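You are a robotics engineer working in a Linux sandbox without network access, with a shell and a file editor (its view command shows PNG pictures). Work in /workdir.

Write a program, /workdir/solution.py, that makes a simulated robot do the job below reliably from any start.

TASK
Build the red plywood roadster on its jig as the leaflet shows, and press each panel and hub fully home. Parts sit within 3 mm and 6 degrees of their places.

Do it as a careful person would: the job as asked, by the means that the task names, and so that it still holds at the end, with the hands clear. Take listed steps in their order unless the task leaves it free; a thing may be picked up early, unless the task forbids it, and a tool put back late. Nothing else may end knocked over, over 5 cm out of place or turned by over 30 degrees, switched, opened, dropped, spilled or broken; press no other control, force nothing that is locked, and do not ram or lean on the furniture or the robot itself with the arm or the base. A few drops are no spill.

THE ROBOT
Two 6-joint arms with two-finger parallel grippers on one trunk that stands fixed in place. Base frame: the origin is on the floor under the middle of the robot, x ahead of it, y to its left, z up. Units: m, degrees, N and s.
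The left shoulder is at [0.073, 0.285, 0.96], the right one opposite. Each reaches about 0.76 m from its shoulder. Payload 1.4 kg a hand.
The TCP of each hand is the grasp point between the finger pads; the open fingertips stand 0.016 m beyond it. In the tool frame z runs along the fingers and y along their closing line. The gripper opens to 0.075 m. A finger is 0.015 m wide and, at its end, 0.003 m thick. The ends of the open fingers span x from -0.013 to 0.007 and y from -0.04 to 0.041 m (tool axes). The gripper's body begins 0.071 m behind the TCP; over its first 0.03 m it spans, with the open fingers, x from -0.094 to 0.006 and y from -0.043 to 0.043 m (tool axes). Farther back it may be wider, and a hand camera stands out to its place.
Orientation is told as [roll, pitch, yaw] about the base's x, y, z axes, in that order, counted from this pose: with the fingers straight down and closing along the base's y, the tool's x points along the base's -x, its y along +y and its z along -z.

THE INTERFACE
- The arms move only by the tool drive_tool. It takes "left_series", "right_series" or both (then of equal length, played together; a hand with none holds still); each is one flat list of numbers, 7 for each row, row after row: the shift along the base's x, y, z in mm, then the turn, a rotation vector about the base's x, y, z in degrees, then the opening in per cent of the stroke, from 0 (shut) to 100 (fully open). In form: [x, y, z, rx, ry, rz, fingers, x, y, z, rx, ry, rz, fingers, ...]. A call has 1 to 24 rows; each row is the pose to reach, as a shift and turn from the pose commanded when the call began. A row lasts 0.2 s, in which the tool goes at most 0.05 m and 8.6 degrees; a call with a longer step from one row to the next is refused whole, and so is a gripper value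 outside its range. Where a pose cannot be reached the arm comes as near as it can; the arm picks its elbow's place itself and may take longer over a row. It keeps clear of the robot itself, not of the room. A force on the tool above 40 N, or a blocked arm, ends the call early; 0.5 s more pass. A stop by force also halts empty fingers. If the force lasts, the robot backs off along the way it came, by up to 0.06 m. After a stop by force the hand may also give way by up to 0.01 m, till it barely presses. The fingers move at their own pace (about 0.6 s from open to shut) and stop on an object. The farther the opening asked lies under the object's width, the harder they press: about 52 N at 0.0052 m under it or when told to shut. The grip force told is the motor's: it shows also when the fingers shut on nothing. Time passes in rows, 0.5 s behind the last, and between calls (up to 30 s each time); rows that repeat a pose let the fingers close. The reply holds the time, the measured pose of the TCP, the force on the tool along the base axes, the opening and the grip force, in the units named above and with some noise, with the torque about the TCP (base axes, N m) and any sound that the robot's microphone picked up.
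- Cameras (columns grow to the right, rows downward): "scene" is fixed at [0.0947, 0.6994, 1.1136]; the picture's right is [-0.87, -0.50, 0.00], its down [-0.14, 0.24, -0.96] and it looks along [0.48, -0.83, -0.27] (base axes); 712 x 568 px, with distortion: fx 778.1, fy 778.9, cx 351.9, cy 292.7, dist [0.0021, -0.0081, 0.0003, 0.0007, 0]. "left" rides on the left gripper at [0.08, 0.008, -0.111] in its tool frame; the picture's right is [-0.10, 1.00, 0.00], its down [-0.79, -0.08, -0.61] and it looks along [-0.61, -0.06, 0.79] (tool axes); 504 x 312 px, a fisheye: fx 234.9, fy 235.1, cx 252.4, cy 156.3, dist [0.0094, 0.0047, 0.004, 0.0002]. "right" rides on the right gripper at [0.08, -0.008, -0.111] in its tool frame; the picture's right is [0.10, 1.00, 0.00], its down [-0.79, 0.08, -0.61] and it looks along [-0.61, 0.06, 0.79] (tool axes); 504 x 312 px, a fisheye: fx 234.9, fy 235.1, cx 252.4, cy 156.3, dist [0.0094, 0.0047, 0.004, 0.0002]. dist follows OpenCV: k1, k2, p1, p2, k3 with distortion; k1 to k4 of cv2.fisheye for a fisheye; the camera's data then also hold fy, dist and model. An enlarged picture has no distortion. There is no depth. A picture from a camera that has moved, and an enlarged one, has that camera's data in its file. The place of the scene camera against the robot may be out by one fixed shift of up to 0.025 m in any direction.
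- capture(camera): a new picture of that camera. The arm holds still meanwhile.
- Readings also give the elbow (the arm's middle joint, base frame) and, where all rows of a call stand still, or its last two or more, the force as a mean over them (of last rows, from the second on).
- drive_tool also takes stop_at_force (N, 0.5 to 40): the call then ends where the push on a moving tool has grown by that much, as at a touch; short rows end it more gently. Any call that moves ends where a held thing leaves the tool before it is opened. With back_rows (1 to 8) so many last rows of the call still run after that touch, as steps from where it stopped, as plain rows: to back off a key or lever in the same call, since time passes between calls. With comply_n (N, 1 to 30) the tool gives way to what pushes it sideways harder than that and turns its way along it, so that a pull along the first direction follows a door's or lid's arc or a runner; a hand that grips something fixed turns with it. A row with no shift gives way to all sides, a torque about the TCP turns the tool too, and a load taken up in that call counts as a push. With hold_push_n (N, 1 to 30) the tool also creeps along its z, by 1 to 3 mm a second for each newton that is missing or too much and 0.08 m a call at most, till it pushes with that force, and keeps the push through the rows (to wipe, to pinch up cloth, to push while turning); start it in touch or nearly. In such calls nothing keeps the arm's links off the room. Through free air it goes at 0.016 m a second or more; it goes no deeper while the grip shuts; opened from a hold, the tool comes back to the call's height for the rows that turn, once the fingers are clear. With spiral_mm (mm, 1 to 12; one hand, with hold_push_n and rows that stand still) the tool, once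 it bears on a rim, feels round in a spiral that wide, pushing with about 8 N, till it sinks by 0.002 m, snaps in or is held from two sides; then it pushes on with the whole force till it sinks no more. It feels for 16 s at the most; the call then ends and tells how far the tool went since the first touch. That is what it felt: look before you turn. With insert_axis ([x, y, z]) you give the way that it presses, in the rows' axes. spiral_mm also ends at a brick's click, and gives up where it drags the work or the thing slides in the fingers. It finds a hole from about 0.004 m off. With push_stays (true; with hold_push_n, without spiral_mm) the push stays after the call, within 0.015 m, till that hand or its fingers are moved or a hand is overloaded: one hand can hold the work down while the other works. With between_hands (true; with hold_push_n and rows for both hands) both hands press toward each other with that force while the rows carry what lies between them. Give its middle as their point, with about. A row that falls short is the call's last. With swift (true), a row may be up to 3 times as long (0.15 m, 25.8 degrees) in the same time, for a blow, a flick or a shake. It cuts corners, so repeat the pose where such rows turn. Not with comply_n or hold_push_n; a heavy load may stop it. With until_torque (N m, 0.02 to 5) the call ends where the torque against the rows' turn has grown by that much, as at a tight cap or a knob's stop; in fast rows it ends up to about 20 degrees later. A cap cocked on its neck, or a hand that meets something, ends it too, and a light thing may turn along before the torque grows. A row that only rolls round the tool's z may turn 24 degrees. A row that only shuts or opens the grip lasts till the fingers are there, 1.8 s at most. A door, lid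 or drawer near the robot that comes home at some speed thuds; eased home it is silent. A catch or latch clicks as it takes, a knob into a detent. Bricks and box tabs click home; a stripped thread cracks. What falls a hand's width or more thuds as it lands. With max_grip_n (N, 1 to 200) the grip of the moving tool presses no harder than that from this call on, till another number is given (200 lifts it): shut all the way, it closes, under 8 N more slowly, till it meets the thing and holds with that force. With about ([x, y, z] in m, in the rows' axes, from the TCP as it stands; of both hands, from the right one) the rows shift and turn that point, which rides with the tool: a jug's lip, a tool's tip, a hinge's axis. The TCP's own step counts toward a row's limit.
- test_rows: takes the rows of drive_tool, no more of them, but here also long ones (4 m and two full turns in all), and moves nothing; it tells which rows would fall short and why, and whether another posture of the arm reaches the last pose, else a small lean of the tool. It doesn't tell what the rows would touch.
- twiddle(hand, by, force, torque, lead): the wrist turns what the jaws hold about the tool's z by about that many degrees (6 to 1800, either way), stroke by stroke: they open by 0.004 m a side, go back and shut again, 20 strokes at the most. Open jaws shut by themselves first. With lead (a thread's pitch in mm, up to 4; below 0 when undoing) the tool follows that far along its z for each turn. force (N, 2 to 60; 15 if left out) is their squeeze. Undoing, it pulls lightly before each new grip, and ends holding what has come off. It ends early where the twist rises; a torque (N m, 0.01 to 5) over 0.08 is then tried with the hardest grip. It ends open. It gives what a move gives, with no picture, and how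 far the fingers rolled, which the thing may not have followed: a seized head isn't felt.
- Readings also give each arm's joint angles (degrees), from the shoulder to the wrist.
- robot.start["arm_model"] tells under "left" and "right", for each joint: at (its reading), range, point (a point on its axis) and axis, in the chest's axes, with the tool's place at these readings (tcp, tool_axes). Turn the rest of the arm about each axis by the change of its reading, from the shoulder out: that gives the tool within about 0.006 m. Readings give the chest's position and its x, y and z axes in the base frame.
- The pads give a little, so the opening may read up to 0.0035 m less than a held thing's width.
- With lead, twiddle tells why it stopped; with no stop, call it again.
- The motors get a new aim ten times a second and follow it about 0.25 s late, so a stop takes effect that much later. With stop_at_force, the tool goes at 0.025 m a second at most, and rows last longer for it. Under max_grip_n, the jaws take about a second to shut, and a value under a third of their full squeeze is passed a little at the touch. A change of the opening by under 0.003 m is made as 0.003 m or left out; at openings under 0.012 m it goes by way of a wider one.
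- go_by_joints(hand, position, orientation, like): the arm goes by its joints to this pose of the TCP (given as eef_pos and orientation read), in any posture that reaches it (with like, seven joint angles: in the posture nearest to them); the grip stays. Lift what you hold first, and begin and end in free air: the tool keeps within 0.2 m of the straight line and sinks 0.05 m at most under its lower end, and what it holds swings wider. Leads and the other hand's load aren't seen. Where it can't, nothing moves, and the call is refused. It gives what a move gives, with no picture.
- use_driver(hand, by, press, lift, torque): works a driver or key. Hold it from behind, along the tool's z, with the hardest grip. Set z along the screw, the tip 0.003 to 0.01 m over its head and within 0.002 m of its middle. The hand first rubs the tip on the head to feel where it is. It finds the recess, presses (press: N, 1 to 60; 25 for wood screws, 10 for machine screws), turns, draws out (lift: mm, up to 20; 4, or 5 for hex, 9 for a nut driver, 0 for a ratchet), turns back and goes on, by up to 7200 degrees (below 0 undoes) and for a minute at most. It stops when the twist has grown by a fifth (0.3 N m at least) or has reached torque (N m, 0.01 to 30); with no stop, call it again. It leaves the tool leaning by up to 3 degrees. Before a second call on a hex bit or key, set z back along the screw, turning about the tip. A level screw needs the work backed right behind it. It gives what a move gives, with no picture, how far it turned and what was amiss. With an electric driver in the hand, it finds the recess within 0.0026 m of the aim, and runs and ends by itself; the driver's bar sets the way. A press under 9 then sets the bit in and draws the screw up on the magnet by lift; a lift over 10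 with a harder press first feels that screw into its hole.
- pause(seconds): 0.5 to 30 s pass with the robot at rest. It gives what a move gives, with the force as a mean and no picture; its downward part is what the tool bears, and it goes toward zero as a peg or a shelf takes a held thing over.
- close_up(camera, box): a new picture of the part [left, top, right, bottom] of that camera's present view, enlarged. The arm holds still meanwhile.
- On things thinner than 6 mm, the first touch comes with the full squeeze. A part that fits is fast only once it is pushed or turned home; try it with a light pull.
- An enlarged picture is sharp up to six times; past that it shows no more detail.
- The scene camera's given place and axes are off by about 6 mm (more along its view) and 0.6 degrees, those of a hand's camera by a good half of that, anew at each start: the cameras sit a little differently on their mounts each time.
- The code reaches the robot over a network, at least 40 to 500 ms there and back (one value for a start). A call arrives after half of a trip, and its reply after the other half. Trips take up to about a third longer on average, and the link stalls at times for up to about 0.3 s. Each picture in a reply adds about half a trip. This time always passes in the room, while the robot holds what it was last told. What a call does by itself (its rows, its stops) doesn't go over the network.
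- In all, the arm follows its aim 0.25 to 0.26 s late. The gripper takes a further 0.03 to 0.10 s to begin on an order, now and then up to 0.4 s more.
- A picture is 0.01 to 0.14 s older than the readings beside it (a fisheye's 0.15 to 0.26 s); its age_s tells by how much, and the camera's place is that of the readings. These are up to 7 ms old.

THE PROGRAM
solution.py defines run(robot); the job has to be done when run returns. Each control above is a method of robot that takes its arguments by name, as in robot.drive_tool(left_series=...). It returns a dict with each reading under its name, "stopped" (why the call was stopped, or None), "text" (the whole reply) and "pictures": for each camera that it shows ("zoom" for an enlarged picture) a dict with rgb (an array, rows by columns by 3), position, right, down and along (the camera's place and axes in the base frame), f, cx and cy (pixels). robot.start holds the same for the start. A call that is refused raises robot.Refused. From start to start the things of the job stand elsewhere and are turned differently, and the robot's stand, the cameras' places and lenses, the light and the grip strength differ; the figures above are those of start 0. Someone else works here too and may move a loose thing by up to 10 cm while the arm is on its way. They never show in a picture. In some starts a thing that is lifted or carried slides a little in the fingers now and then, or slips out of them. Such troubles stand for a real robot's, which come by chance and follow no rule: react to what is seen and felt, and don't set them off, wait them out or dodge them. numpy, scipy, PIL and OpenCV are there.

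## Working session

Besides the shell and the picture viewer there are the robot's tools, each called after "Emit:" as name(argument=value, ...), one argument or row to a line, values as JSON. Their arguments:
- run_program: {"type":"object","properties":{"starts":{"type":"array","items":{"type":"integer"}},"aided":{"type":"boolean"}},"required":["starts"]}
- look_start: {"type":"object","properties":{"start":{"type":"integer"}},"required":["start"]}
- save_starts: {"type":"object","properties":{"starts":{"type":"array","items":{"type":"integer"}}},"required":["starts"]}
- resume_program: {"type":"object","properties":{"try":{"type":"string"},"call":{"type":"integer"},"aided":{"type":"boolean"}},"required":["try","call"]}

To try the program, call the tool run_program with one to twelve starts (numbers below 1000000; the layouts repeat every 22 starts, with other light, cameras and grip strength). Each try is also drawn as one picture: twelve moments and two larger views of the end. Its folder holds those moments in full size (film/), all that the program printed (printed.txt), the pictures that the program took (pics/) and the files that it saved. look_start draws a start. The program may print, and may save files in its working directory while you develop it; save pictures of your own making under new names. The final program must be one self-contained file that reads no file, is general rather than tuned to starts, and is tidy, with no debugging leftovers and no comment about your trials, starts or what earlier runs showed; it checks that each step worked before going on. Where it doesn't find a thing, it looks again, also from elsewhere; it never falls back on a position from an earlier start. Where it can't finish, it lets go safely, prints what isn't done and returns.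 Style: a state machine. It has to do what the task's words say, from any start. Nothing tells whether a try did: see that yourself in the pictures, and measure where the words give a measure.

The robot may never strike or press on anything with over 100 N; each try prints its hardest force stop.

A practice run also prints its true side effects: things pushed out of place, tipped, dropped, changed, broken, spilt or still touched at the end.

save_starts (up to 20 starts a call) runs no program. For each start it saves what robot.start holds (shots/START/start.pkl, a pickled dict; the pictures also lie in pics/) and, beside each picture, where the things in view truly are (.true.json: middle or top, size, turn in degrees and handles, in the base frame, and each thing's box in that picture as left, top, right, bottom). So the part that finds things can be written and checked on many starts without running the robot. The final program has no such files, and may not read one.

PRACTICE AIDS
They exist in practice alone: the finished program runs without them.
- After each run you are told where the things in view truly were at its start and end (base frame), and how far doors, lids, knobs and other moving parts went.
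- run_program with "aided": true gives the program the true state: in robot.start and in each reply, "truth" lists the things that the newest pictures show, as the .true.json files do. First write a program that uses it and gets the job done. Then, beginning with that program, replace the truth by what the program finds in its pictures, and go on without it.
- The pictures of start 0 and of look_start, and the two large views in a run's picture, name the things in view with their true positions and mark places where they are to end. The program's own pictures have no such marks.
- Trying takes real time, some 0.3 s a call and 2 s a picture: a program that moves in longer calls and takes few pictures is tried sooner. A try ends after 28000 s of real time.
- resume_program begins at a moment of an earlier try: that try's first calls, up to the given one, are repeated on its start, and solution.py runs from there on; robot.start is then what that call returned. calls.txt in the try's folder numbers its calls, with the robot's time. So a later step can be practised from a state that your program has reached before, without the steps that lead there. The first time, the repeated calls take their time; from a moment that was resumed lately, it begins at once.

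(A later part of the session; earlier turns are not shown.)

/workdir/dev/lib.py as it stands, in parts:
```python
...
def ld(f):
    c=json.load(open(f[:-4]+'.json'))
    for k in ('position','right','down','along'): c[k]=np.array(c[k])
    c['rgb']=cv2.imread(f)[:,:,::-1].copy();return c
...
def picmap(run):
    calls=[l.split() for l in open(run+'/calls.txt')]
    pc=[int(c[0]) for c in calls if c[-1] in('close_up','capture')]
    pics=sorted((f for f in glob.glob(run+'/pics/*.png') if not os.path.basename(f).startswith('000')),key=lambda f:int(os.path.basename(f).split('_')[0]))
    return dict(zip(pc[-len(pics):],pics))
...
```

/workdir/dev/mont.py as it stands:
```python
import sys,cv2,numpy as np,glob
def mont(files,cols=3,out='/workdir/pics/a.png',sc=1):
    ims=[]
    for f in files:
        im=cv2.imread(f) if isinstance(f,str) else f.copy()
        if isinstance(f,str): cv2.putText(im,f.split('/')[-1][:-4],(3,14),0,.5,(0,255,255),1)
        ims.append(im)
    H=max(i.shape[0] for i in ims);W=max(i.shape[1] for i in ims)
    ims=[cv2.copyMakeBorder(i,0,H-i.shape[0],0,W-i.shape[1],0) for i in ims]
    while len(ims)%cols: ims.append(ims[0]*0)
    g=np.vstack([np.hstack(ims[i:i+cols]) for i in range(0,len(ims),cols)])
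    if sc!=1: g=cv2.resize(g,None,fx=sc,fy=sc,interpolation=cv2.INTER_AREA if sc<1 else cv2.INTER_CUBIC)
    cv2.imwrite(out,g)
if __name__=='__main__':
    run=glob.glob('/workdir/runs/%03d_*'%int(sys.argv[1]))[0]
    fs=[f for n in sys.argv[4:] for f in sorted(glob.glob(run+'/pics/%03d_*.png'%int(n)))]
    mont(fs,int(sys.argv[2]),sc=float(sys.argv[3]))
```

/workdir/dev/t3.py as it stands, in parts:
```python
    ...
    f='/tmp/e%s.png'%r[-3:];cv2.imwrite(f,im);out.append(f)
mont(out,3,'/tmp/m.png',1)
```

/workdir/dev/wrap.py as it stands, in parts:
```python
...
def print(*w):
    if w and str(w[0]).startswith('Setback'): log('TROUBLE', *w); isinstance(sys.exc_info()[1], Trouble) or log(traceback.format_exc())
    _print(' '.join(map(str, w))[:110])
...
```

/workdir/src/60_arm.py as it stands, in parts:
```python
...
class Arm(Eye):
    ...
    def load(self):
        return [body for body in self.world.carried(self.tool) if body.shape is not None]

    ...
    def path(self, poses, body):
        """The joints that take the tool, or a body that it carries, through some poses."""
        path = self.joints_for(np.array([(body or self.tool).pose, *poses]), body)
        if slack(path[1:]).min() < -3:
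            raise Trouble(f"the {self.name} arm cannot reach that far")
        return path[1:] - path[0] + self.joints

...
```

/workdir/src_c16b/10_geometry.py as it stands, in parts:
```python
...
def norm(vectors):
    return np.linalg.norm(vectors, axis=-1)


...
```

Emit:
run_program(
  starts=[171,176,177,178,179,180,181,182,184,185,186,194],
)

```text
start 171: the program ran to its end; ended at 2200 s after 1514 calls; force stops 0; side effects: none; picture: runs/055_start171/film.png
truly, at the start (base frame, m): black road wheel middle [0.382, -0.181, 0.775], turned -81.0 degrees; black road wheel middle [0.395, -0.27, 0.775], turned -81.0 degrees; black road wheel middle [0.423, -0.175, 0.775], turned -81.0 degrees; black road wheel middle [0.437, -0.264, 0.775], turned -81.0 degrees; red body side middle [0.534, 0.301, 0.767], turned -159.0 degrees; red body side middle [0.573, 0.316, 0.767], turned -159.0 degrees; black radiator middle [0.34, 0.416, 0.775], turned -99.0 degrees; red tailboard middle [0.325, 0.317, 0.775], turned -99.0 degrees; pale cross wall middle [0.378, 0.41, 0.775], turned -99.0 degrees; pale cross wall middle [0.362, 0.311, 0.775], turned -99.0 degrees; big windscreen middle [0.414, 0.354, 0.791], turned -99.0 degrees; striped engine cover middle [0.558, -0.13, 0.757], turned -58.0 degrees; red rear deck middle [0.528, -0.312, 0.757], turned -76.0 degrees; pale hub middle [0.333, -0.143, 0.76], turned 99.0 degrees; pale hub middle [0.342, -0.203, 0.76], turned 99.0 degrees; pale hub middle [0.351, -0.262, 0.76], turned 99.0 degrees
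truly, at the end (base frame, m): black road wheel middle [0.529, 0.096, 0.773], turned -1.0 degrees; black road wheel middle [0.527, 0.001, 0.773], turned -1.0 degrees; black road wheel middle [0.389, 0.097, 0.773], turned -1.0 degrees; black road wheel middle [0.388, 0.003, 0.773], turned -1.0 degrees; red body side middle [0.465, 0.082, 0.786], turned -91.0 degrees; red body side middle [0.465, 0.016, 0.786], turned -91.0 degrees; black radiator middle [0.355, 0.051, 0.789], turned -91.0 degrees; red tailboard middle [0.561, 0.048, 0.789], turned -91.0 degrees; pale cross wall middle [0.504, 0.049, 0.789], turned -91.0 degrees; pale cross wall middle [0.422, 0.05, 0.789], turned -91.0 degrees; big windscreen middle [0.45, 0.049, 0.805], turned -91.0 degrees; striped engine cover middle [0.389, 0.05, 0.813], turned -91.0 degrees; red rear deck middle [0.534, 0.049, 0.813], turned -91.0 degrees; pale hub middle [0.529, 0.103, 0.774], turned -1.0 degrees; pale hub middle [0.528, -0.005, 0.774], turned 0.0 degrees; pale hub middle [0.389, 0.104, 0.774], turned 0.0 degrees
Setback in offer: the left arm stopped: stopped in row 2 (left hand): the held thing left the tool; the commanded pose is now the measured one
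Setback in carry: the hub is out of sight
Setback in carry: the hub is out of sight
The roadster is built.

start 176: the program ran to its end; ended at 1927 s after 1257 calls; force stops 0; side effects: none; picture: runs/055_start176/film.png
truly, at the start (base frame, m): black road wheel middle [0.416, -0.23, 0.775], turned -89.0 degrees; black road wheel middle [0.417, -0.32, 0.775], turned -89.0 degrees; black road wheel middle [0.458, -0.229, 0.775], turned -89.0 degrees; black road wheel middle [0.459, -0.319, 0.775], turned -89.0 degrees; red body side middle [0.579, 0.184, 0.767], turned -164.0 degrees; red body side middle [0.619, 0.196, 0.767], turned -164.0 degrees; black radiator middle [0.416, 0.25, 0.775], turned -98.0 degrees; red tailboard middle [0.403, 0.151, 0.775], turned -98.0 degrees; pale cross wall middle [0.454, 0.244, 0.775], turned -98.0 degrees; pale cross wall middle [0.44, 0.145, 0.775], turned -98.0 degrees; big windscreen middle [0.491, 0.189, 0.791], turned -98.0 degrees; striped engine cover middle [0.678, -0.229, 0.757], turned -111.0 degrees; red rear deck middle [0.543, -0.265, 0.757], turned -67.0 degrees; pale hub middle [0.374, -0.186, 0.76], turned 91.0 degrees; pale hub middle [0.374, -0.246, 0.76], turned 91.0 degrees; pale hub middle [0.375, -0.306, 0.76], turned 91.0 degrees
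truly, at the end (base frame, m): black road wheel middle [0.578, -0.004, 0.773], turned 180.0 degrees; black road wheel middle [0.577, -0.098, 0.773], turned 180.0 degrees; black road wheel middle [0.437, -0.097, 0.773], turned 180.0 degrees; black road wheel middle [0.438, -0.002, 0.773], turned 180.0 degrees; red body side middle [0.515, -0.018, 0.786], turned -90.0 degrees; red body side middle [0.514, -0.084, 0.786], turned -90.0 degrees; black radiator middle [0.405, -0.05, 0.789], turned -90.0 degrees; red tailboard middle [0.611, -0.051, 0.789], turned -90.0 degrees; pale cross wall middle [0.472, -0.051, 0.789], turned -90.0 degrees; pale cross wall middle [0.554, -0.051, 0.789], turned -90.0 degrees; big windscreen middle [0.499, -0.051, 0.805], turned -90.0 degrees; striped engine cover middle [0.438, -0.05, 0.813], turned -90.0 degrees; red rear deck middle [0.584, -0.051, 0.813], turned -90.0 degrees; pale hub middle [0.578, 0.003, 0.774], turned 179.0 degrees; pale hub middle [0.438, 0.004, 0.774], turned 0.0 degrees; pale hub middle [0.578, -0.105, 0.774], turned -180.0 degrees
The roadster is built.

start 177: the program ran to its end; ended at 1710 s after 1290 calls; force stops 0; side effects: none; picture: runs/055_start177/film.png
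truly, at the start (base frame, m): black road wheel middle [0.427, -0.11, 0.775], turned -83.0 degrees; black road wheel middle [0.438, -0.2, 0.775], turned -83.0 degrees; black road wheel middle [0.469, -0.105, 0.775], turned -83.0 degrees; black road wheel middle [0.48, -0.194, 0.775], turned -83.0 degrees; red body side middle [0.618, 0.289, 0.767], turned -168.0 degrees; red body side middle [0.659, 0.298, 0.767], turned -168.0 degrees; black radiator middle [0.394, 0.355, 0.775], turned -83.0 degrees; red tailboard middle [0.405, 0.256, 0.775], turned -83.0 degrees; pale cross wall middle [0.432, 0.359, 0.775], turned -83.0 degrees; pale cross wall middle [0.443, 0.26, 0.775], turned -83.0 degrees; big windscreen middle [0.482, 0.315, 0.791], turned -83.0 degrees; striped engine cover middle [0.667, -0.096, 0.757], turned -106.0 degrees; red rear deck middle [0.704, -0.195, 0.757], turned -108.0 degrees; pale hub middle [0.38, -0.071, 0.76], turned 97.0 degrees; pale hub middle [0.387, -0.13, 0.76], turned 97.0 degrees; pale hub middle [0.395, -0.19, 0.76], turned 97.0 degrees
truly, at the end (base frame, m): black road wheel middle [0.579, 0.146, 0.773], turned 0.0 degrees; black road wheel middle [0.439, 0.147, 0.773], turned 0.0 degrees; black road wheel middle [0.578, 0.051, 0.773], turned -1.0 degrees; black road wheel middle [0.438, 0.052, 0.773], turned 0.0 degrees; red body side middle [0.516, 0.132, 0.786], turned -91.0 degrees; red body side middle [0.515, 0.066, 0.786], turned -90.0 degrees; black radiator middle [0.406, 0.1, 0.789], turned -90.0 degrees; red tailboard middle [0.612, 0.098, 0.789], turned -90.0 degrees; pale cross wall middle [0.473, 0.1, 0.789], turned -90.0 degrees; pale cross wall middle [0.555, 0.099, 0.789], turned -91.0 degrees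; big windscreen middle [0.5, 0.099, 0.805], turned -91.0 degrees; striped engine cover middle [0.439, 0.1, 0.813], turned -90.0 degrees; red rear deck middle [0.584, 0.099, 0.813], turned -91.0 degrees; pale hub middle [0.439, 0.154, 0.774], turned 179.0 degrees; pale hub middle [0.579, 0.153, 0.774], turned 179.0 degrees; pale hub middle [0.438, 0.046, 0.774], turned -1.0 degrees
The roadster is built.

start 178: the program ran to its end; ended at 2223 s after 1581 calls; force stops 0; side effects: none; picture: runs/055_start178/film.png
truly, at the start (base frame, m): black road wheel middle [0.484, -0.094, 0.775], turned -96.0 degrees; black road wheel middle [0.474, -0.184, 0.775], turned -96.0 degrees; black road wheel middle [0.525, -0.099, 0.775], turned -96.0 degrees; black road wheel middle [0.516, -0.188, 0.775], turned -96.0 degrees; red body side middle [0.649, 0.36, 0.767], turned -174.0 degrees; red body side middle [0.691, 0.364, 0.767], turned -174.0 degrees; black radiator middle [0.44, 0.461, 0.775], turned -89.0 degrees; red tailboard middle [0.443, 0.361, 0.775], turned -89.0 degrees; pale cross wall middle [0.478, 0.462, 0.775], turned -89.0 degrees; pale cross wall middle [0.48, 0.362, 0.775], turned -89.0 degrees; big windscreen middle [0.524, 0.413, 0.791], turned -89.0 degrees; striped engine cover middle [0.671, -0.082, 0.757], turned -127.0 degrees; red rear deck middle [0.74, -0.218, 0.757], turned -113.0 degrees; pale hub middle [0.447, -0.045, 0.76], turned 84.0 degrees; pale hub middle [0.44, -0.105, 0.76], turned 84.0 degrees; pale hub middle [0.434, -0.165, 0.76], turned 84.0 degrees
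truly, at the end (base frame, m): black road wheel middle [0.629, 0.145, 0.773], turned -1.0 degrees; black road wheel middle [0.628, 0.051, 0.773], turned -1.0 degrees; black road wheel middle [0.488, 0.053, 0.773], turned 179.0 degrees; black road wheel middle [0.489, 0.148, 0.774], turned -1.0 degrees; red body side middle [0.566, 0.132, 0.786], turned -91.0 degrees; red body side middle [0.565, 0.066, 0.786], turned -91.0 degrees; black radiator middle [0.455, 0.101, 0.789], turned -91.0 degrees; red tailboard middle [0.661, 0.098, 0.789], turned -91.0 degrees; pale cross wall middle [0.604, 0.099, 0.789], turned -91.0 degrees; pale cross wall middle [0.522, 0.1, 0.789], turned -91.0 degrees; big windscreen middle [0.55, 0.1, 0.805], turned -91.0 degrees; striped engine cover middle [0.489, 0.101, 0.813], turned -91.0 degrees; red rear deck middle [0.634, 0.098, 0.813], turned -91.0 degrees; pale hub middle [0.49, 0.155, 0.774], turned 179.0 degrees; pale hub middle [0.487, 0.047, 0.774], turned 179.0 degrees; pale hub middle [0.627, 0.044, 0.774], turned 179.0 degrees
Setback in pick: the hub is turned otherwise than was thought
The roadster is built.

start 179: the program ran to its end; ended at 1689 s after 1132 calls; force stops 0; side effects: none; picture: runs/055_start179/film.png
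truly, at the start (base frame, m): black road wheel middle [0.39, -0.28, 0.775], turned -100.0 degrees; black road wheel middle [0.375, -0.368, 0.775], turned -100.0 degrees; black road wheel middle [0.432, -0.286, 0.775], turned -100.0 degrees; black road wheel middle [0.417, -0.375, 0.775], turned -100.0 degrees; red body side middle [0.539, 0.185, 0.767], turned -154.0 degrees; red body side middle [0.577, 0.204, 0.767], turned -154.0 degrees; black radiator middle [0.352, 0.206, 0.775], turned -100.0 degrees; red tailboard middle [0.335, 0.108, 0.775], turned -100.0 degrees; pale cross wall middle [0.39, 0.2, 0.775], turned -100.0 degrees; pale cross wall middle [0.372, 0.101, 0.775], turned -100.0 degrees; big windscreen middle [0.425, 0.143, 0.791], turned -100.0 degrees; striped engine cover middle [0.523, -0.329, 0.757], turned -109.0 degrees; red rear deck middle [0.607, -0.444, 0.757], turned -116.0 degrees; pale hub middle [0.356, -0.228, 0.76], turned 80.0 degrees; pale hub middle [0.346, -0.287, 0.76], turned 80.0 degrees; pale hub middle [0.336, -0.347, 0.76], turned 80.0 degrees
truly, at the end (base frame, m): black road wheel middle [0.527, -0.054, 0.773], turned -180.0 degrees; black road wheel middle [0.527, -0.148, 0.773], turned 0.0 degrees; black road wheel middle [0.387, -0.054, 0.773], turned -180.0 degrees; black road wheel middle [0.387, -0.148, 0.773], turned 0.0 degrees; red body side middle [0.464, -0.068, 0.786], turned -90.0 degrees; red body side middle [0.464, -0.134, 0.786], turned -90.0 degrees; black radiator middle [0.354, -0.101, 0.789], turned -90.0 degrees; red tailboard middle [0.56, -0.101, 0.789], turned -90.0 degrees; pale cross wall middle [0.421, -0.101, 0.789], turned -90.0 degrees; pale cross wall middle [0.503, -0.101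, 0.789], turned -90.0 degrees; big windscreen middle [0.449, -0.101, 0.805], turned -90.0 degrees; striped engine cover middle [0.388, -0.101, 0.813], turned -90.0 degrees; red rear deck middle [0.533, -0.101, 0.813], turned -90.0 degrees; pale hub middle [0.388, -0.155, 0.774], turned -179.0 degrees; pale hub middle [0.387, -0.047, 0.774], turned 0.0 degrees; pale hub middle [0.527, -0.047, 0.774], turned 178.0 degrees
The roadster is built.

start 180: the program ran to its end; ended at 2038 s after 1371 calls; force stops 0; side effects: none; picture: runs/055_start180/film.png
truly, at the start (base frame, m): black road wheel middle [0.433, -0.163, 0.775], turned -90.0 degrees; black road wheel middle [0.433, -0.253, 0.775], turned -90.0 degrees; black road wheel middle [0.475, -0.163, 0.775], turned -90.0 degrees; black road wheel middle [0.475, -0.253, 0.775], turned -90.0 degrees; red body side middle [0.532, 0.376, 0.767], turned -175.0 degrees; red body side middle [0.574, 0.379, 0.767], turned -175.0 degrees; black radiator middle [0.385, 0.433, 0.775], turned -96.0 degrees; red tailboard middle [0.374, 0.333, 0.775], turned -96.0 degrees; pale cross wall middle [0.423, 0.429, 0.775], turned -96.0 degrees; pale cross wall middle [0.412, 0.329, 0.775], turned -96.0 degrees; big windscreen middle [0.462, 0.374, 0.791], turned -96.0 degrees; striped engine cover middle [0.658, -0.114, 0.757], turned -74.0 degrees; red rear deck middle [0.602, -0.249, 0.757], turned -54.0 degrees; pale hub middle [0.391, -0.119, 0.76], turned 90.0 degrees; pale hub middle [0.391, -0.179, 0.76], turned 90.0 degrees; pale hub middle [0.391, -0.239, 0.76], turned 90.0 degrees
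truly, at the end (base frame, m): black road wheel middle [0.578, 0.146, 0.773], turned 0.0 degrees; black road wheel middle [0.579, 0.052, 0.773], turned -180.0 degrees; black road wheel middle [0.438, 0.146, 0.773], turned 0.0 degrees; black road wheel middle [0.438, 0.052, 0.773], turned -180.0 degrees; red body side middle [0.515, 0.132, 0.786], turned -90.0 degrees; red body side middle [0.515, 0.066, 0.786], turned -90.0 degrees; black radiator middle [0.405, 0.099, 0.789], turned -90.0 degrees; red tailboard middle [0.611, 0.099, 0.789], turned -90.0 degrees; pale cross wall middle [0.554, 0.099, 0.789], turned -90.0 degrees; pale cross wall middle [0.472, 0.099, 0.789], turned -90.0 degrees; big windscreen middle [0.5, 0.099, 0.805], turned -90.0 degrees; striped engine cover middle [0.439, 0.099, 0.813], turned -90.0 degrees; red rear deck middle [0.584, 0.099, 0.813], turned -90.0 degrees; pale hub middle [0.578, 0.045, 0.774], turned 1.0 degrees; pale hub middle [0.438, 0.153, 0.774], turned -180.0 degrees; pale hub middle [0.578, 0.153, 0.774], turned -176.0 degrees
The roadster is built.

start 181: the program ran to its end; ended at 2109 s after 1250 calls; force stops 0; side effects: none; picture: runs/055_start181/film.png
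truly, at the start (base frame, m): black road wheel middle [0.428, -0.239, 0.775], turned -95.0 degrees; black road wheel middle [0.419, -0.329, 0.775], turned -95.0 degrees; black road wheel middle [0.47, -0.243, 0.775], turned -95.0 degrees; black road wheel middle [0.461, -0.333, 0.775], turned -95.0 degrees; red body side middle [0.569, 0.106, 0.767], turned -167.0 degrees; red body side middle [0.61, 0.115, 0.767], turned -167.0 degrees; black radiator middle [0.373, 0.203, 0.775], turned -89.0 degrees; red tailboard middle [0.375, 0.103, 0.775], turned -89.0 degrees; pale cross wall middle [0.411, 0.204, 0.775], turned -89.0 degrees; pale cross wall middle [0.413, 0.104, 0.775], turned -89.0 degrees; big windscreen middle [0.457, 0.155, 0.791], turned -89.0 degrees; striped engine cover middle [0.569, -0.245, 0.757], turned -83.0 degrees; red rear deck middle [0.585, -0.448, 0.757], turned -89.0 degrees; pale hub middle [0.39, -0.191, 0.76], turned 85.0 degrees; pale hub middle [0.385, -0.25, 0.76], turned 85.0 degrees; pale hub middle [0.379, -0.31, 0.76], turned 85.0 degrees
truly, at the end (base frame, m): black road wheel middle [0.577, -0.148, 0.773], turned 180.0 degrees; black road wheel middle [0.578, -0.054, 0.773], turned 180.0 degrees; black road wheel middle [0.437, -0.147, 0.773], turned 180.0 degrees; black road wheel middle [0.437, -0.053, 0.773], turned 180.0 degrees; red body side middle [0.514, -0.068, 0.786], turned -90.0 degrees; red body side middle [0.514, -0.134, 0.786], turned -90.0 degrees; black radiator middle [0.404, -0.1, 0.789], turned -90.0 degrees; red tailboard middle [0.61, -0.101, 0.789], turned -91.0 degrees; pale cross wall middle [0.471, -0.1, 0.789], turned -91.0 degrees; pale cross wall middle [0.553, -0.101, 0.789], turned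 -91.0 degrees; big windscreen middle [0.499, -0.101, 0.805], turned -91.0 degrees; striped engine cover middle [0.438, -0.1, 0.813], turned -91.0 degrees; red rear deck middle [0.583, -0.101, 0.813], turned -91.0 degrees; pale hub middle [0.437, -0.154, 0.774], turned -1.0 degrees; pale hub middle [0.438, -0.046, 0.774], turned 178.0 degrees; pale hub middle [0.578, -0.047, 0.774], turned 179.0 degrees
The roadster is built.

start 182: the program ran to its end; ended at 1705 s after 1342 calls; force stops 0; side effects: none; picture: runs/055_start182/film.png
truly, at the start (base frame, m): black road wheel middle [0.461, -0.199, 0.775], turned -87.0 degrees; black road wheel middle [0.465, -0.289, 0.775], turned -87.0 degrees; black road wheel middle [0.503, -0.197, 0.775], turned -87.0 degrees; black road wheel middle [0.507, -0.287, 0.775], turned -87.0 degrees; red body side middle [0.642, 0.22, 0.767], turned 169.0 degrees; red body side middle [0.683, 0.212, 0.767], turned 169.0 degrees; black radiator middle [0.462, 0.301, 0.775], turned -98.0 degrees; red tailboard middle [0.448, 0.202, 0.775], turned -98.0 degrees; pale cross wall middle [0.499, 0.296, 0.775], turned -98.0 degrees; pale cross wall middle [0.486, 0.197, 0.775], turned -98.0 degrees; big windscreen middle [0.537, 0.241, 0.791], turned -98.0 degrees; striped engine cover middle [0.615, -0.179, 0.757], turned -109.0 degrees; red rear deck middle [0.744, -0.3, 0.757], turned -125.0 degrees; pale hub middle [0.417, -0.156, 0.76], turned 93.0 degrees; pale hub middle [0.42, -0.216, 0.76], turned 93.0 degrees; pale hub middle [0.422, -0.276, 0.76], turned 93.0 degrees
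truly, at the end (base frame, m): black road wheel middle [0.629, 0.046, 0.773], turned -1.0 degrees; black road wheel middle [0.628, -0.048, 0.773], turned 179.0 degrees; black road wheel middle [0.488, -0.047, 0.773], turned 179.0 degrees; black road wheel middle [0.489, 0.047, 0.773], turned 179.0 degrees; red body side middle [0.566, 0.032, 0.786], turned -91.0 degrees; red body side middle [0.565, -0.034, 0.786], turned -91.0 degrees; black radiator middle [0.455, 0.0, 0.789], turned -91.0 degrees; red tailboard middle [0.661, -0.002, 0.789], turned -91.0 degrees; pale cross wall middle [0.604, -0.001, 0.789], turned -91.0 degrees; pale cross wall middle [0.522, 0.0, 0.789], turned -91.0 degrees; big windscreen middle [0.55, -0.001, 0.805], turned -91.0 degrees; striped engine cover middle [0.489, 0.0, 0.813], turned -90.0 degrees; red rear deck middle [0.634, -0.001, 0.813], turned -91.0 degrees; pale hub middle [0.629, 0.053, 0.774], turned 179.0 degrees; pale hub middle [0.488, -0.054, 0.774], turned -1.0 degrees; pale hub middle [0.628, -0.055, 0.774], turned 180.0 degrees
The roadster is built.

start 184: the program ran to its end; ended at 1711 s after 1351 calls; force stops 0; side effects: none; picture: runs/055_start184/film.png
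truly, at the start (base frame, m): black road wheel middle [0.426, -0.24, 0.775], turned -97.0 degrees; black road wheel middle [0.415, -0.33, 0.775], turned -97.0 degrees; black road wheel middle [0.468, -0.246, 0.775], turned -97.0 degrees; black road wheel middle [0.456, -0.335, 0.775], turned -97.0 degrees; red body side middle [0.553, 0.095, 0.767], turned -177.0 degrees; red body side middle [0.595, 0.097, 0.767], turned -177.0 degrees; black radiator middle [0.382, 0.244, 0.775], turned -79.0 degrees; red tailboard middle [0.402, 0.146, 0.775], turned -79.0 degrees; pale cross wall middle [0.42, 0.252, 0.775], turned -79.0 degrees; pale cross wall middle [0.439, 0.154, 0.775], turned -79.0 degrees; big windscreen middle [0.473, 0.212, 0.791], turned -79.0 degrees; striped engine cover middle [0.624, -0.276, 0.757], turned -69.0 degrees; red rear deck middle [0.69, -0.395, 0.757], turned -95.0 degrees; pale hub middle [0.39, -0.191, 0.76], turned 83.0 degrees; pale hub middle [0.382, -0.25, 0.76], turned 83.0 degrees; pale hub middle [0.375, -0.31, 0.76], turned 83.0 degrees
truly, at the end (base frame, m): black road wheel middle [0.577, -0.148, 0.773], turned 179.0 degrees; black road wheel middle [0.579, -0.053, 0.773], turned -1.0 degrees; black road wheel middle [0.437, -0.147, 0.773], turned 179.0 degrees; black road wheel middle [0.438, -0.052, 0.773], turned 179.0 degrees; red body side middle [0.515, -0.068, 0.786], turned -91.0 degrees; red body side middle [0.514, -0.134, 0.786], turned -91.0 degrees; black radiator middle [0.405, -0.099, 0.789], turned -91.0 degrees; red tailboard middle [0.611, -0.102, 0.789], turned -91.0 degrees; pale cross wall middle [0.472, -0.1, 0.789], turned -91.0 degrees; pale cross wall middle [0.554, -0.101, 0.789], turned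 -90.0 degrees; big windscreen middle [0.5, -0.1, 0.805], turned -90.0 degrees; striped engine cover middle [0.439, -0.1, 0.813], turned -91.0 degrees; red rear deck middle [0.584, -0.101, 0.813], turned -91.0 degrees; pale hub middle [0.439, -0.046, 0.774], turned 176.0 degrees; pale hub middle [0.577, -0.155, 0.774], turned 180.0 degrees; pale hub middle [0.437, -0.154, 0.774], turned -1.0 degrees
The roadster is built.

start 185: the program ran to its end; ended at 2254 s after 1606 calls; force stops 0; side effects: none; picture: runs/055_start185/film.png
truly, at the start (base frame, m): black road wheel middle [0.422, -0.095, 0.775], turned -81.0 degrees; black road wheel middle [0.437, -0.183, 0.775], turned -81.0 degrees; black road wheel middle [0.464, -0.088, 0.775], turned -81.0 degrees; black road wheel middle [0.478, -0.177, 0.775], turned -81.0 degrees; red body side middle [0.633, 0.382, 0.767], turned -176.0 degrees; red body side middle [0.675, 0.385, 0.767], turned -176.0 degrees; black radiator middle [0.399, 0.344, 0.775], turned -80.0 degrees; red tailboard middle [0.416, 0.245, 0.775], turned -80.0 degrees; pale cross wall middle [0.436, 0.35, 0.775], turned -80.0 degrees; pale cross wall middle [0.453, 0.252, 0.775], turned -80.0 degrees; big windscreen middle [0.489, 0.309, 0.791], turned -80.0 degrees; striped engine cover middle [0.618, -0.005, 0.757], turned -115.0 degrees; red rear deck middle [0.588, -0.256, 0.757], turned -101.0 degrees; pale hub middle [0.374, -0.057, 0.76], turned 99.0 degrees; pale hub middle [0.383, -0.116, 0.76], turned 99.0 degrees; pale hub middle [0.393, -0.176, 0.76], turned 99.0 degrees
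truly, at the end (base frame, m): black road wheel middle [0.579, 0.146, 0.773], turned 0.0 degrees; black road wheel middle [0.578, 0.052, 0.773], turned 180.0 degrees; black road wheel middle [0.439, 0.147, 0.773], turned 0.0 degrees; black road wheel middle [0.438, 0.053, 0.773], turned 180.0 degrees; red body side middle [0.515, 0.066, 0.786], turned -91.0 degrees; red body side middle [0.515, 0.132, 0.786], turned -90.0 degrees; black radiator middle [0.405, 0.1, 0.789], turned -91.0 degrees; red tailboard middle [0.611, 0.099, 0.789], turned -90.0 degrees; pale cross wall middle [0.472, 0.099, 0.789], turned -91.0 degrees; pale cross wall middle [0.554, 0.099, 0.789], turned -91.0 degrees; big windscreen middle [0.5, 0.099, 0.805], turned -90.0 degrees; striped engine cover middle [0.439, 0.1, 0.813], turned -90.0 degrees; red rear deck middle [0.584, 0.099, 0.813], turned -90.0 degrees; pale hub middle [0.578, 0.045, 0.774], turned -179.0 degrees; pale hub middle [0.438, 0.046, 0.774], turned 179.0 degrees
Setback in pick: the fingers missed the engine cover
Setback in insert: the right arm stopped: stopped in row 5 (right hand): the arm was blocked; the commanded pose is now the measured one
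The roadster is built.

start 186: the program ran to its end; ended at 2075 s after 1421 calls; force stops 0; side effects: none; picture: runs/055_start186/film.png
truly, at the start (base frame, m): black road wheel middle [0.443, -0.158, 0.775], turned -100.0 degrees; black road wheel middle [0.427, -0.247, 0.775], turned -100.0 degrees; black road wheel middle [0.484, -0.165, 0.775], turned -100.0 degrees; black road wheel middle [0.469, -0.254, 0.775], turned -100.0 degrees; red body side middle [0.563, 0.318, 0.767], turned 165.0 degrees; red body side middle [0.604, 0.307, 0.767], turned 165.0 degrees; black radiator middle [0.384, 0.232, 0.775], turned -84.0 degrees; red tailboard middle [0.393, 0.132, 0.775], turned -84.0 degrees; pale cross wall middle [0.421, 0.236, 0.775], turned -84.0 degrees; pale cross wall middle [0.431, 0.136, 0.775], turned -84.0 degrees; big windscreen middle [0.471, 0.19, 0.791], turned -84.0 degrees; striped engine cover middle [0.687, -0.154, 0.757], turned -100.0 degrees; red rear deck middle [0.576, -0.241, 0.757], turned -65.0 degrees; pale hub middle [0.409, -0.107, 0.76], turned 80.0 degrees; pale hub middle [0.399, -0.166, 0.76], turned 80.0 degrees; pale hub middle [0.388, -0.225, 0.76], turned 80.0 degrees
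truly, at the end (base frame, m): black road wheel middle [0.579, -0.048, 0.773], turned 180.0 degrees; black road wheel middle [0.578, 0.046, 0.773], turned 0.0 degrees; black road wheel middle [0.438, -0.048, 0.773], turned 180.0 degrees; black road wheel middle [0.439, 0.046, 0.773], turned 180.0 degrees; red body side middle [0.516, 0.032, 0.786], turned -90.0 degrees; red body side middle [0.515, -0.034, 0.786], turned -90.0 degrees; black radiator middle [0.406, -0.001, 0.789], turned -90.0 degrees; red tailboard middle [0.612, -0.001, 0.789], turned -90.0 degrees; pale cross wall middle [0.473, -0.001, 0.789], turned -90.0 degrees; pale cross wall middle [0.555, -0.001, 0.789], turned -90.0 degrees; big windscreen middle [0.5, -0.001, 0.805], turned -90.0 degrees; striped engine cover middle [0.439, -0.001, 0.813], turned -90.0 degrees; red rear deck middle [0.585, -0.001, 0.813], turned -90.0 degrees; pale hub middle [0.579, 0.053, 0.774], turned 0.0 degrees; pale hub middle [0.439, 0.053, 0.774], turned 0.0 degrees; pale hub middle [0.439, -0.055, 0.774], turned 180.0 degrees
Setback in regrasp: the front right wheel is out of reach
The roadster is built.

start 194: the program ran to its end; ended at 2118 s after 1533 calls; force stops 0; side effects: none; picture: runs/055_start194/film.png
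truly, at the start (base frame, m): black road wheel middle [0.485, -0.211, 0.775], turned -82.0 degrees; black road wheel middle [0.497, -0.3, 0.775], turned -82.0 degrees; black road wheel middle [0.526, -0.205, 0.775], turned -82.0 degrees; black road wheel middle [0.539, -0.294, 0.775], turned -82.0 degrees; red body side middle [0.621, 0.192, 0.767], turned 178.0 degrees; red body side middle [0.663, 0.19, 0.767], turned 178.0 degrees; black radiator middle [0.469, 0.359, 0.775], turned -92.0 degrees; red tailboard middle [0.466, 0.259, 0.775], turned -92.0 degrees; pale cross wall middle [0.507, 0.358, 0.775], turned -92.0 degrees; pale cross wall middle [0.504, 0.258, 0.775], turned -92.0 degrees; big windscreen middle [0.55, 0.306, 0.791], turned -92.0 degrees; striped engine cover middle [0.636, -0.135, 0.757], turned -68.0 degrees; red rear deck middle [0.757, -0.286, 0.757], turned -98.0 degrees; pale hub middle [0.437, -0.172, 0.76], turned 98.0 degrees; pale hub middle [0.445, -0.231, 0.76], turned 98.0 degrees; pale hub middle [0.453, -0.291, 0.76], turned 98.0 degrees
truly, at the end (base frame, m): black road wheel middle [0.628, -0.048, 0.773], turned 0.0 degrees; black road wheel middle [0.489, 0.047, 0.773], turned 0.0 degrees; black road wheel middle [0.629, 0.047, 0.773], turned 180.0 degrees; black road wheel middle [0.487, -0.047, 0.773], turned 180.0 degrees; red body side middle [0.564, -0.033, 0.786], turned -90.0 degrees; red body side middle [0.565, 0.033, 0.786], turned -90.0 degrees; black radiator middle [0.455, 0.0, 0.789], turned -90.0 degrees; red tailboard middle [0.661, -0.001, 0.789], turned -90.0 degrees; pale cross wall middle [0.604, -0.001, 0.789], turned -90.0 degrees; pale cross wall middle [0.522, 0.0, 0.789], turned -90.0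 degrees; big windscreen middle [0.549, 0.0, 0.805], turned -90.0 degrees; striped engine cover middle [0.488, 0.0, 0.813], turned -90.0 degrees; red rear deck middle [0.634, -0.001, 0.813], turned -90.0 degrees; pale hub middle [0.488, 0.054, 0.774], turned 0.0 degrees; pale hub middle [0.628, 0.053, 0.774], turned -1.0 degrees; pale hub middle [0.628, -0.055, 0.774], turned -180.0 degrees
Setback in insert: the windscreen does not go in
The roadster is built.
```

```bash
cd /workdir; cp solution.py final_055.py; cp -r src src_c16c; ls runs/055_start171 runs/055_start171/film; head -5 runs/055_start171/calls.txt; cat runs/055_start185/printed.txt | cut -c1-200; ls runs/055_start171/pics | sort -n | tail -4; ls runs/055_start171/*.json 2>/dev/null
```

```text
runs/055_start171:
calls.txt
film
film.png
pics
printed.txt
solution.py

runs/055_start171/film:
00_0s.png
01_56s.png
02_108s.png
03_229s.png
04_361s.png
05_554s.png
06_765s.png
07_953s.png
08_1177s.png
09_1501s.png
10_1848s.png
11_2200s.png
1 0.9 s go_by_joints
2 1.1 s test_rows
3 4.7 s drive_tool
4 6.6 s drive_tool
5 6.9 s capture
Setback in pick: the fingers missed the engine cover
Setback in insert: the right arm stopped: stopped in row 5 (right hand): the arm was blocked; the commanded pose is now the measured one
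The roadster is built.
1578_zoom.json
1578_zoom.png
1579_zoom.json
1579_zoom.png
```

View /workdir/runs/055_start185/film.png

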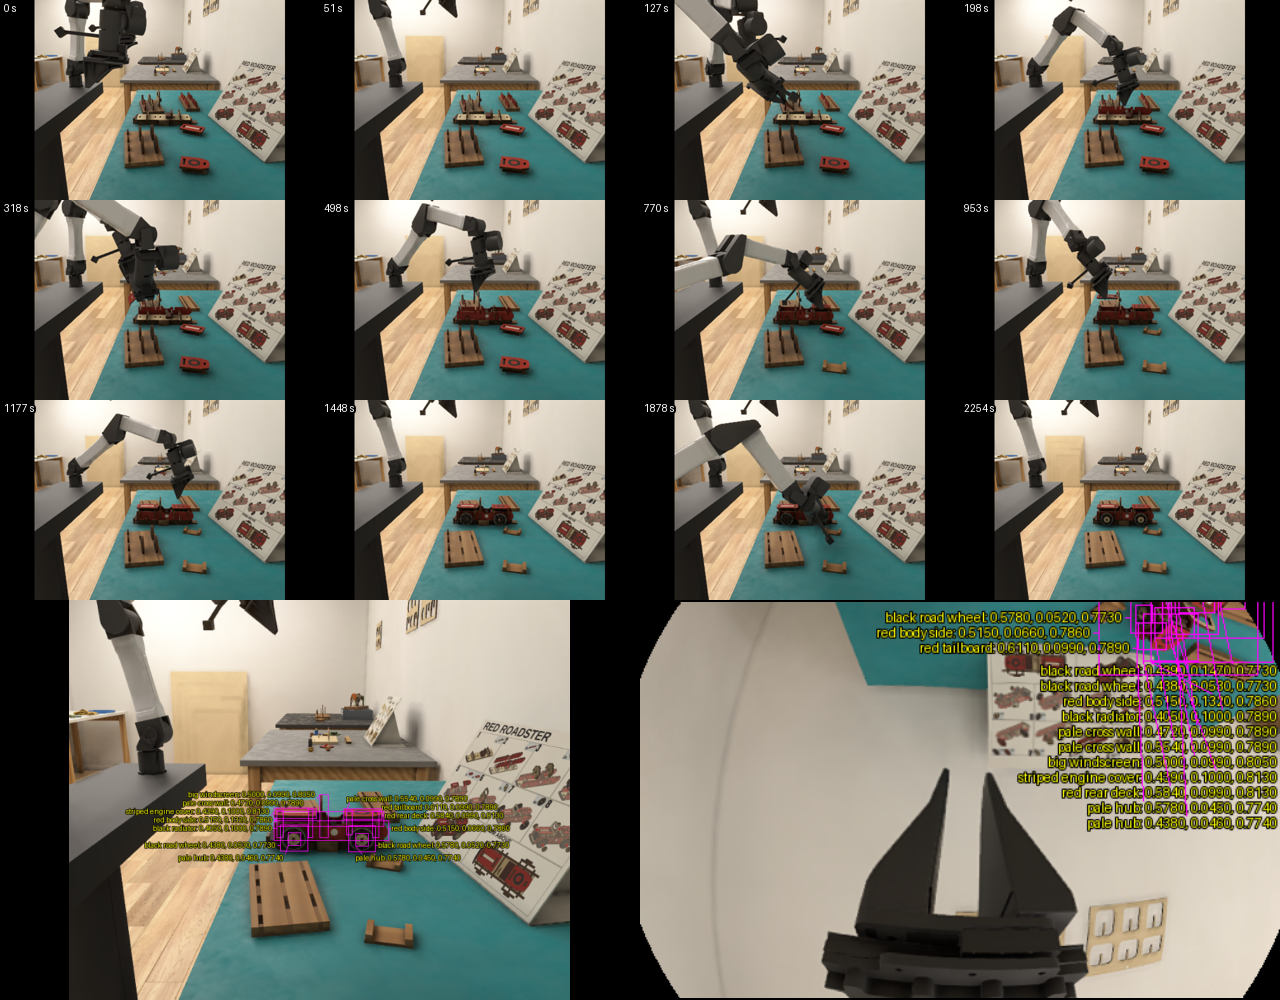

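```bash
cd /workdir/dev; cat > hubs.py <<'E'
# hubs.py RUNPREFIX : last hand close-up of each hub in each try
import sys,glob,json,os,pickle,cv2,numpy as np
J={0:(508,-50),1:(508,100),2:(558,100),3:(458,-100),4:(508,100),5:(508,-100),6:(558,0),7:(558,0),8:(508,-100),9:(508,100),10:(508,0),11:(458,-50),12:(508,0),13:(508,100),14:(508,50),15:(508,100),16:(508,-100),17:(458,50),18:(558,0),19:(558,-100),20:(508,0),21:(508,0)}
tiles=[]
for r in sorted(glob.glob('/workdir/runs/%s_*'%sys.argv[1])):
    n=int(r.split('start')[1]);x0,y0=J[n%22]
    pics=sorted(glob.glob(r+'/pics/*_zoom.json'),key=lambda f:-int(os.path.basename(f).split('_')[0]))[:420]
    cams=[(f,json.load(open(f))) for f in pics]
    for name,dx,s in (('RL',70,1),('RR',70,-1),('FL',-70,1),('FR',-70,-1)):
        p=np.array([x0+dx,y0+54*s,774.]);tile=np.zeros((200,200,3),'u1');lab='none'
        for f,c in cams:
            d=p-np.array(c['position'])*1000;z=d@c['along']
            if z<50 or np.linalg.norm(d)>270: continue
            u,v=c['cx']+c['f']*(d@c['right'])/z,c['cy']+c['f']*(d@c['down'])/z
            if abs(u-252)<130 and abs(v-252)<130 and c['f']/z>3:
                tile=cv2.resize(cv2.imread(f[:-5]+'.png'),(200,200),interpolation=cv2.INTER_AREA);lab=os.path.basename(f).split('_')[0];break
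        cv2.putText(tile,'%d %s %s'%(n,name,lab),(3,13),0,.45,(0,255,255),1);tiles.append(tile)
while len(tiles)%8: tiles.append(tiles[0]*0)
cv2.imwrite('/tmp/m.png',np.vstack([np.hstack(tiles[i:i+8]) for i in range(0,len(tiles),8)]))
E
python3 hubs.py 055
```

```text
(no output)
```

View /tmp/m.png

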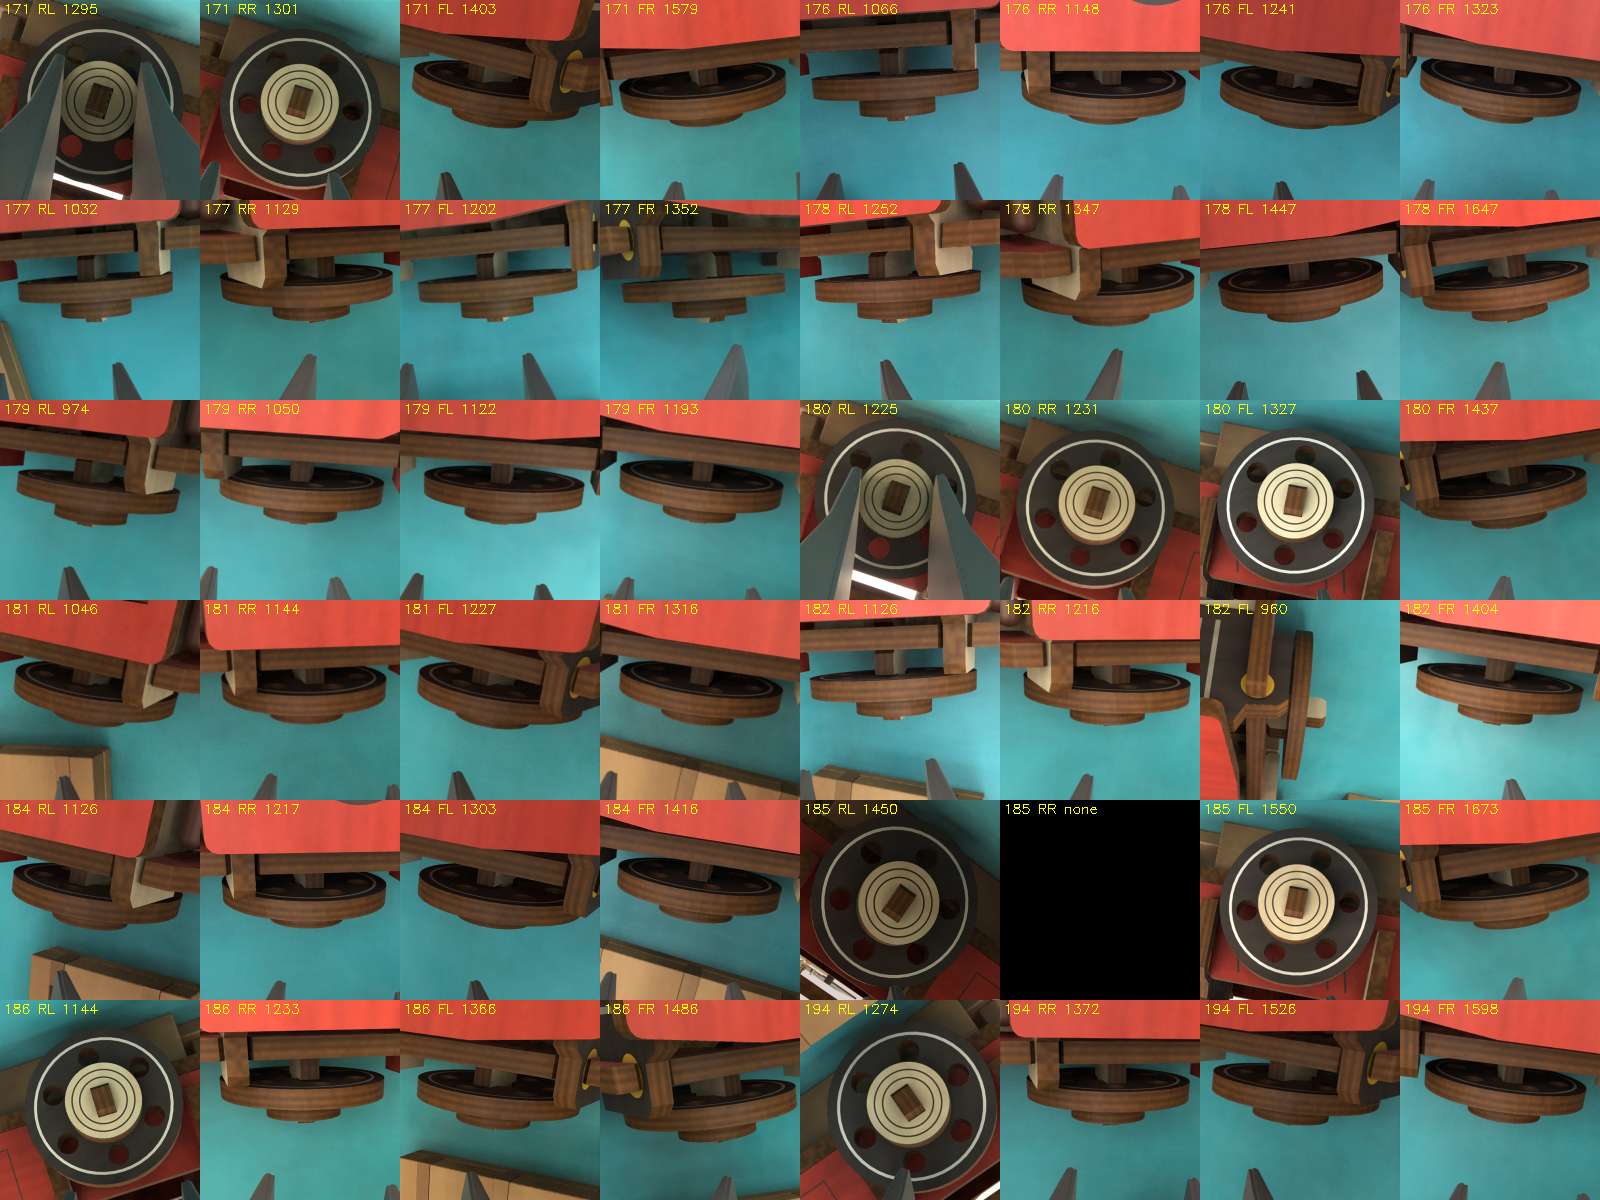

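```bash
cd /workdir/dev; python3 - <<'E'
import glob,os,json,numpy as np
from mont import mont
r='/workdir/runs/055_start182'
fs=sorted(glob.glob(r+'/pics/*.png'),key=lambda f:int(os.path.basename(f).split('_')[0]))
fs=[f for f in fs if 1285<=int(os.path.basename(f).split('_')[0])<=1335]
print([os.path.basename(f)[:-4] for f in fs])
mont(fs[-18:],6,'/tmp/m.png',0.45)
E
```

```text
['1285_zoom', '1287_zoom', '1288_zoom', '1292_zoom', '1293_zoom', '1295_zoom', '1296_zoom', '1301_zoom', '1302_zoom', '1306_right', '1307_zoom', '1308_zoom', '1315_right', '1316_zoom', '1317_zoom', '1323_right', '1324_zoom', '1325_zoom', '1328_zoom', '1329_zoom', '1334_zoom', '1335_zoom']
```

View /tmp/m.png

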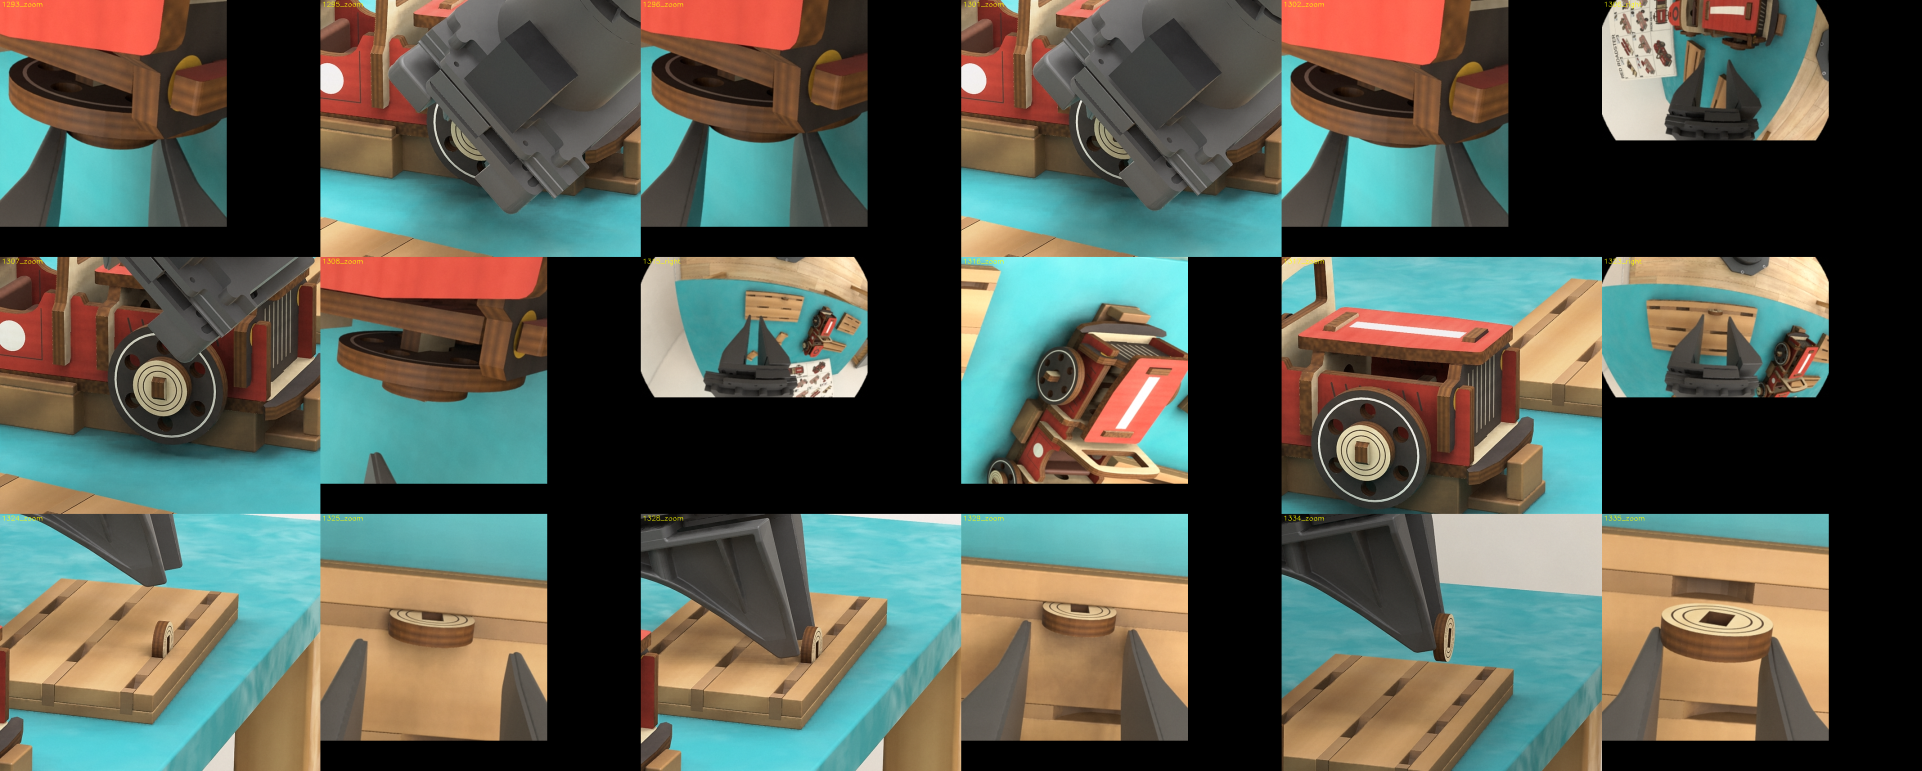

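```bash
cd /workdir/dev; for n in 185 171; do grep go_by runs 2>/dev/null; grep go_by_joints ../runs/055_start$n/calls.txt | tr '\n' ';'; echo; done; cat > near.py <<'E'
# near.py run call before after : the try's own pictures round a call
import sys
from lib import *
out=[]
for a in sys.argv[1:]:
    n,c,b,e=map(int,a.split(','));pm=picmap(glob.glob('/workdir/runs/055_start%d'%n)[0])
    ks=sorted(pm);i=np.searchsorted(ks,c);out+=[pm[k] for k in ks[i-b:i+e]];print(n,ks[i-b:i+e])
mont(out,6,'/tmp/m.png',0.45)
E
```

```text
1 0.9 s go_by_joints;14 20.1 s go_by_joints;40 60.6 s go_by_joints;161 233.4 s go_by_joints;265 379.4 s go_by_joints;336 460.5 s go_by_joints;404 538.7 s go_by_joints;469 619.4 s go_by_joints;552 721.8 s go_by_joints;600 784.8 s go_by_joints;603 788.5 s go_by_joints;615 805.0 s go_by_joints;648 848.0 s go_by_joints;689 912.4 s go_by_joints;754 997.4 s go_by_joints;816 1084.5 s go_by_joints;887 1182.8 s go_by_joints;954 1276.8 s go_by_joints;1008 1349.6 s go_by_joints;1101 1508.0 s go_by_joints;1214 1696.9 s go_by_joints;1308 1828.7 s go_by_joints;1387 1928.7 s go_by_joints;1396 1946.5 s go_by_joints;1491 2092.2 s go_by_joints;
1 0.9 s go_by_joints;14 21.4 s go_by_joints;35 48.8 s go_by_joints;101 133.5 s go_by_joints;168 221.1 s go_by_joints;231 298.2 s go_by_joints;298 378.8 s go_by_joints;364 463.9 s go_by_joints;428 551.8 s go_by_joints;486 628.9 s go_by_joints;539 701.4 s go_by_joints;551 718.2 s go_by_joints;615 813.5 s go_by_joints;682 909.9 s go_by_joints;745 998.2 s go_by_joints;792 1067.6 s go_by_joints;858 1168.9 s go_by_joints;891 1227.2 s go_by_joints;895 1235.0 s go_by_joints;923 1280.6 s go_by_joints;1018 1443.7 s go_by_joints;1126 1613.4 s go_by_joints;1270 1848.3 s go_by_joints;1366 1998.0 s go_by_joints;
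```

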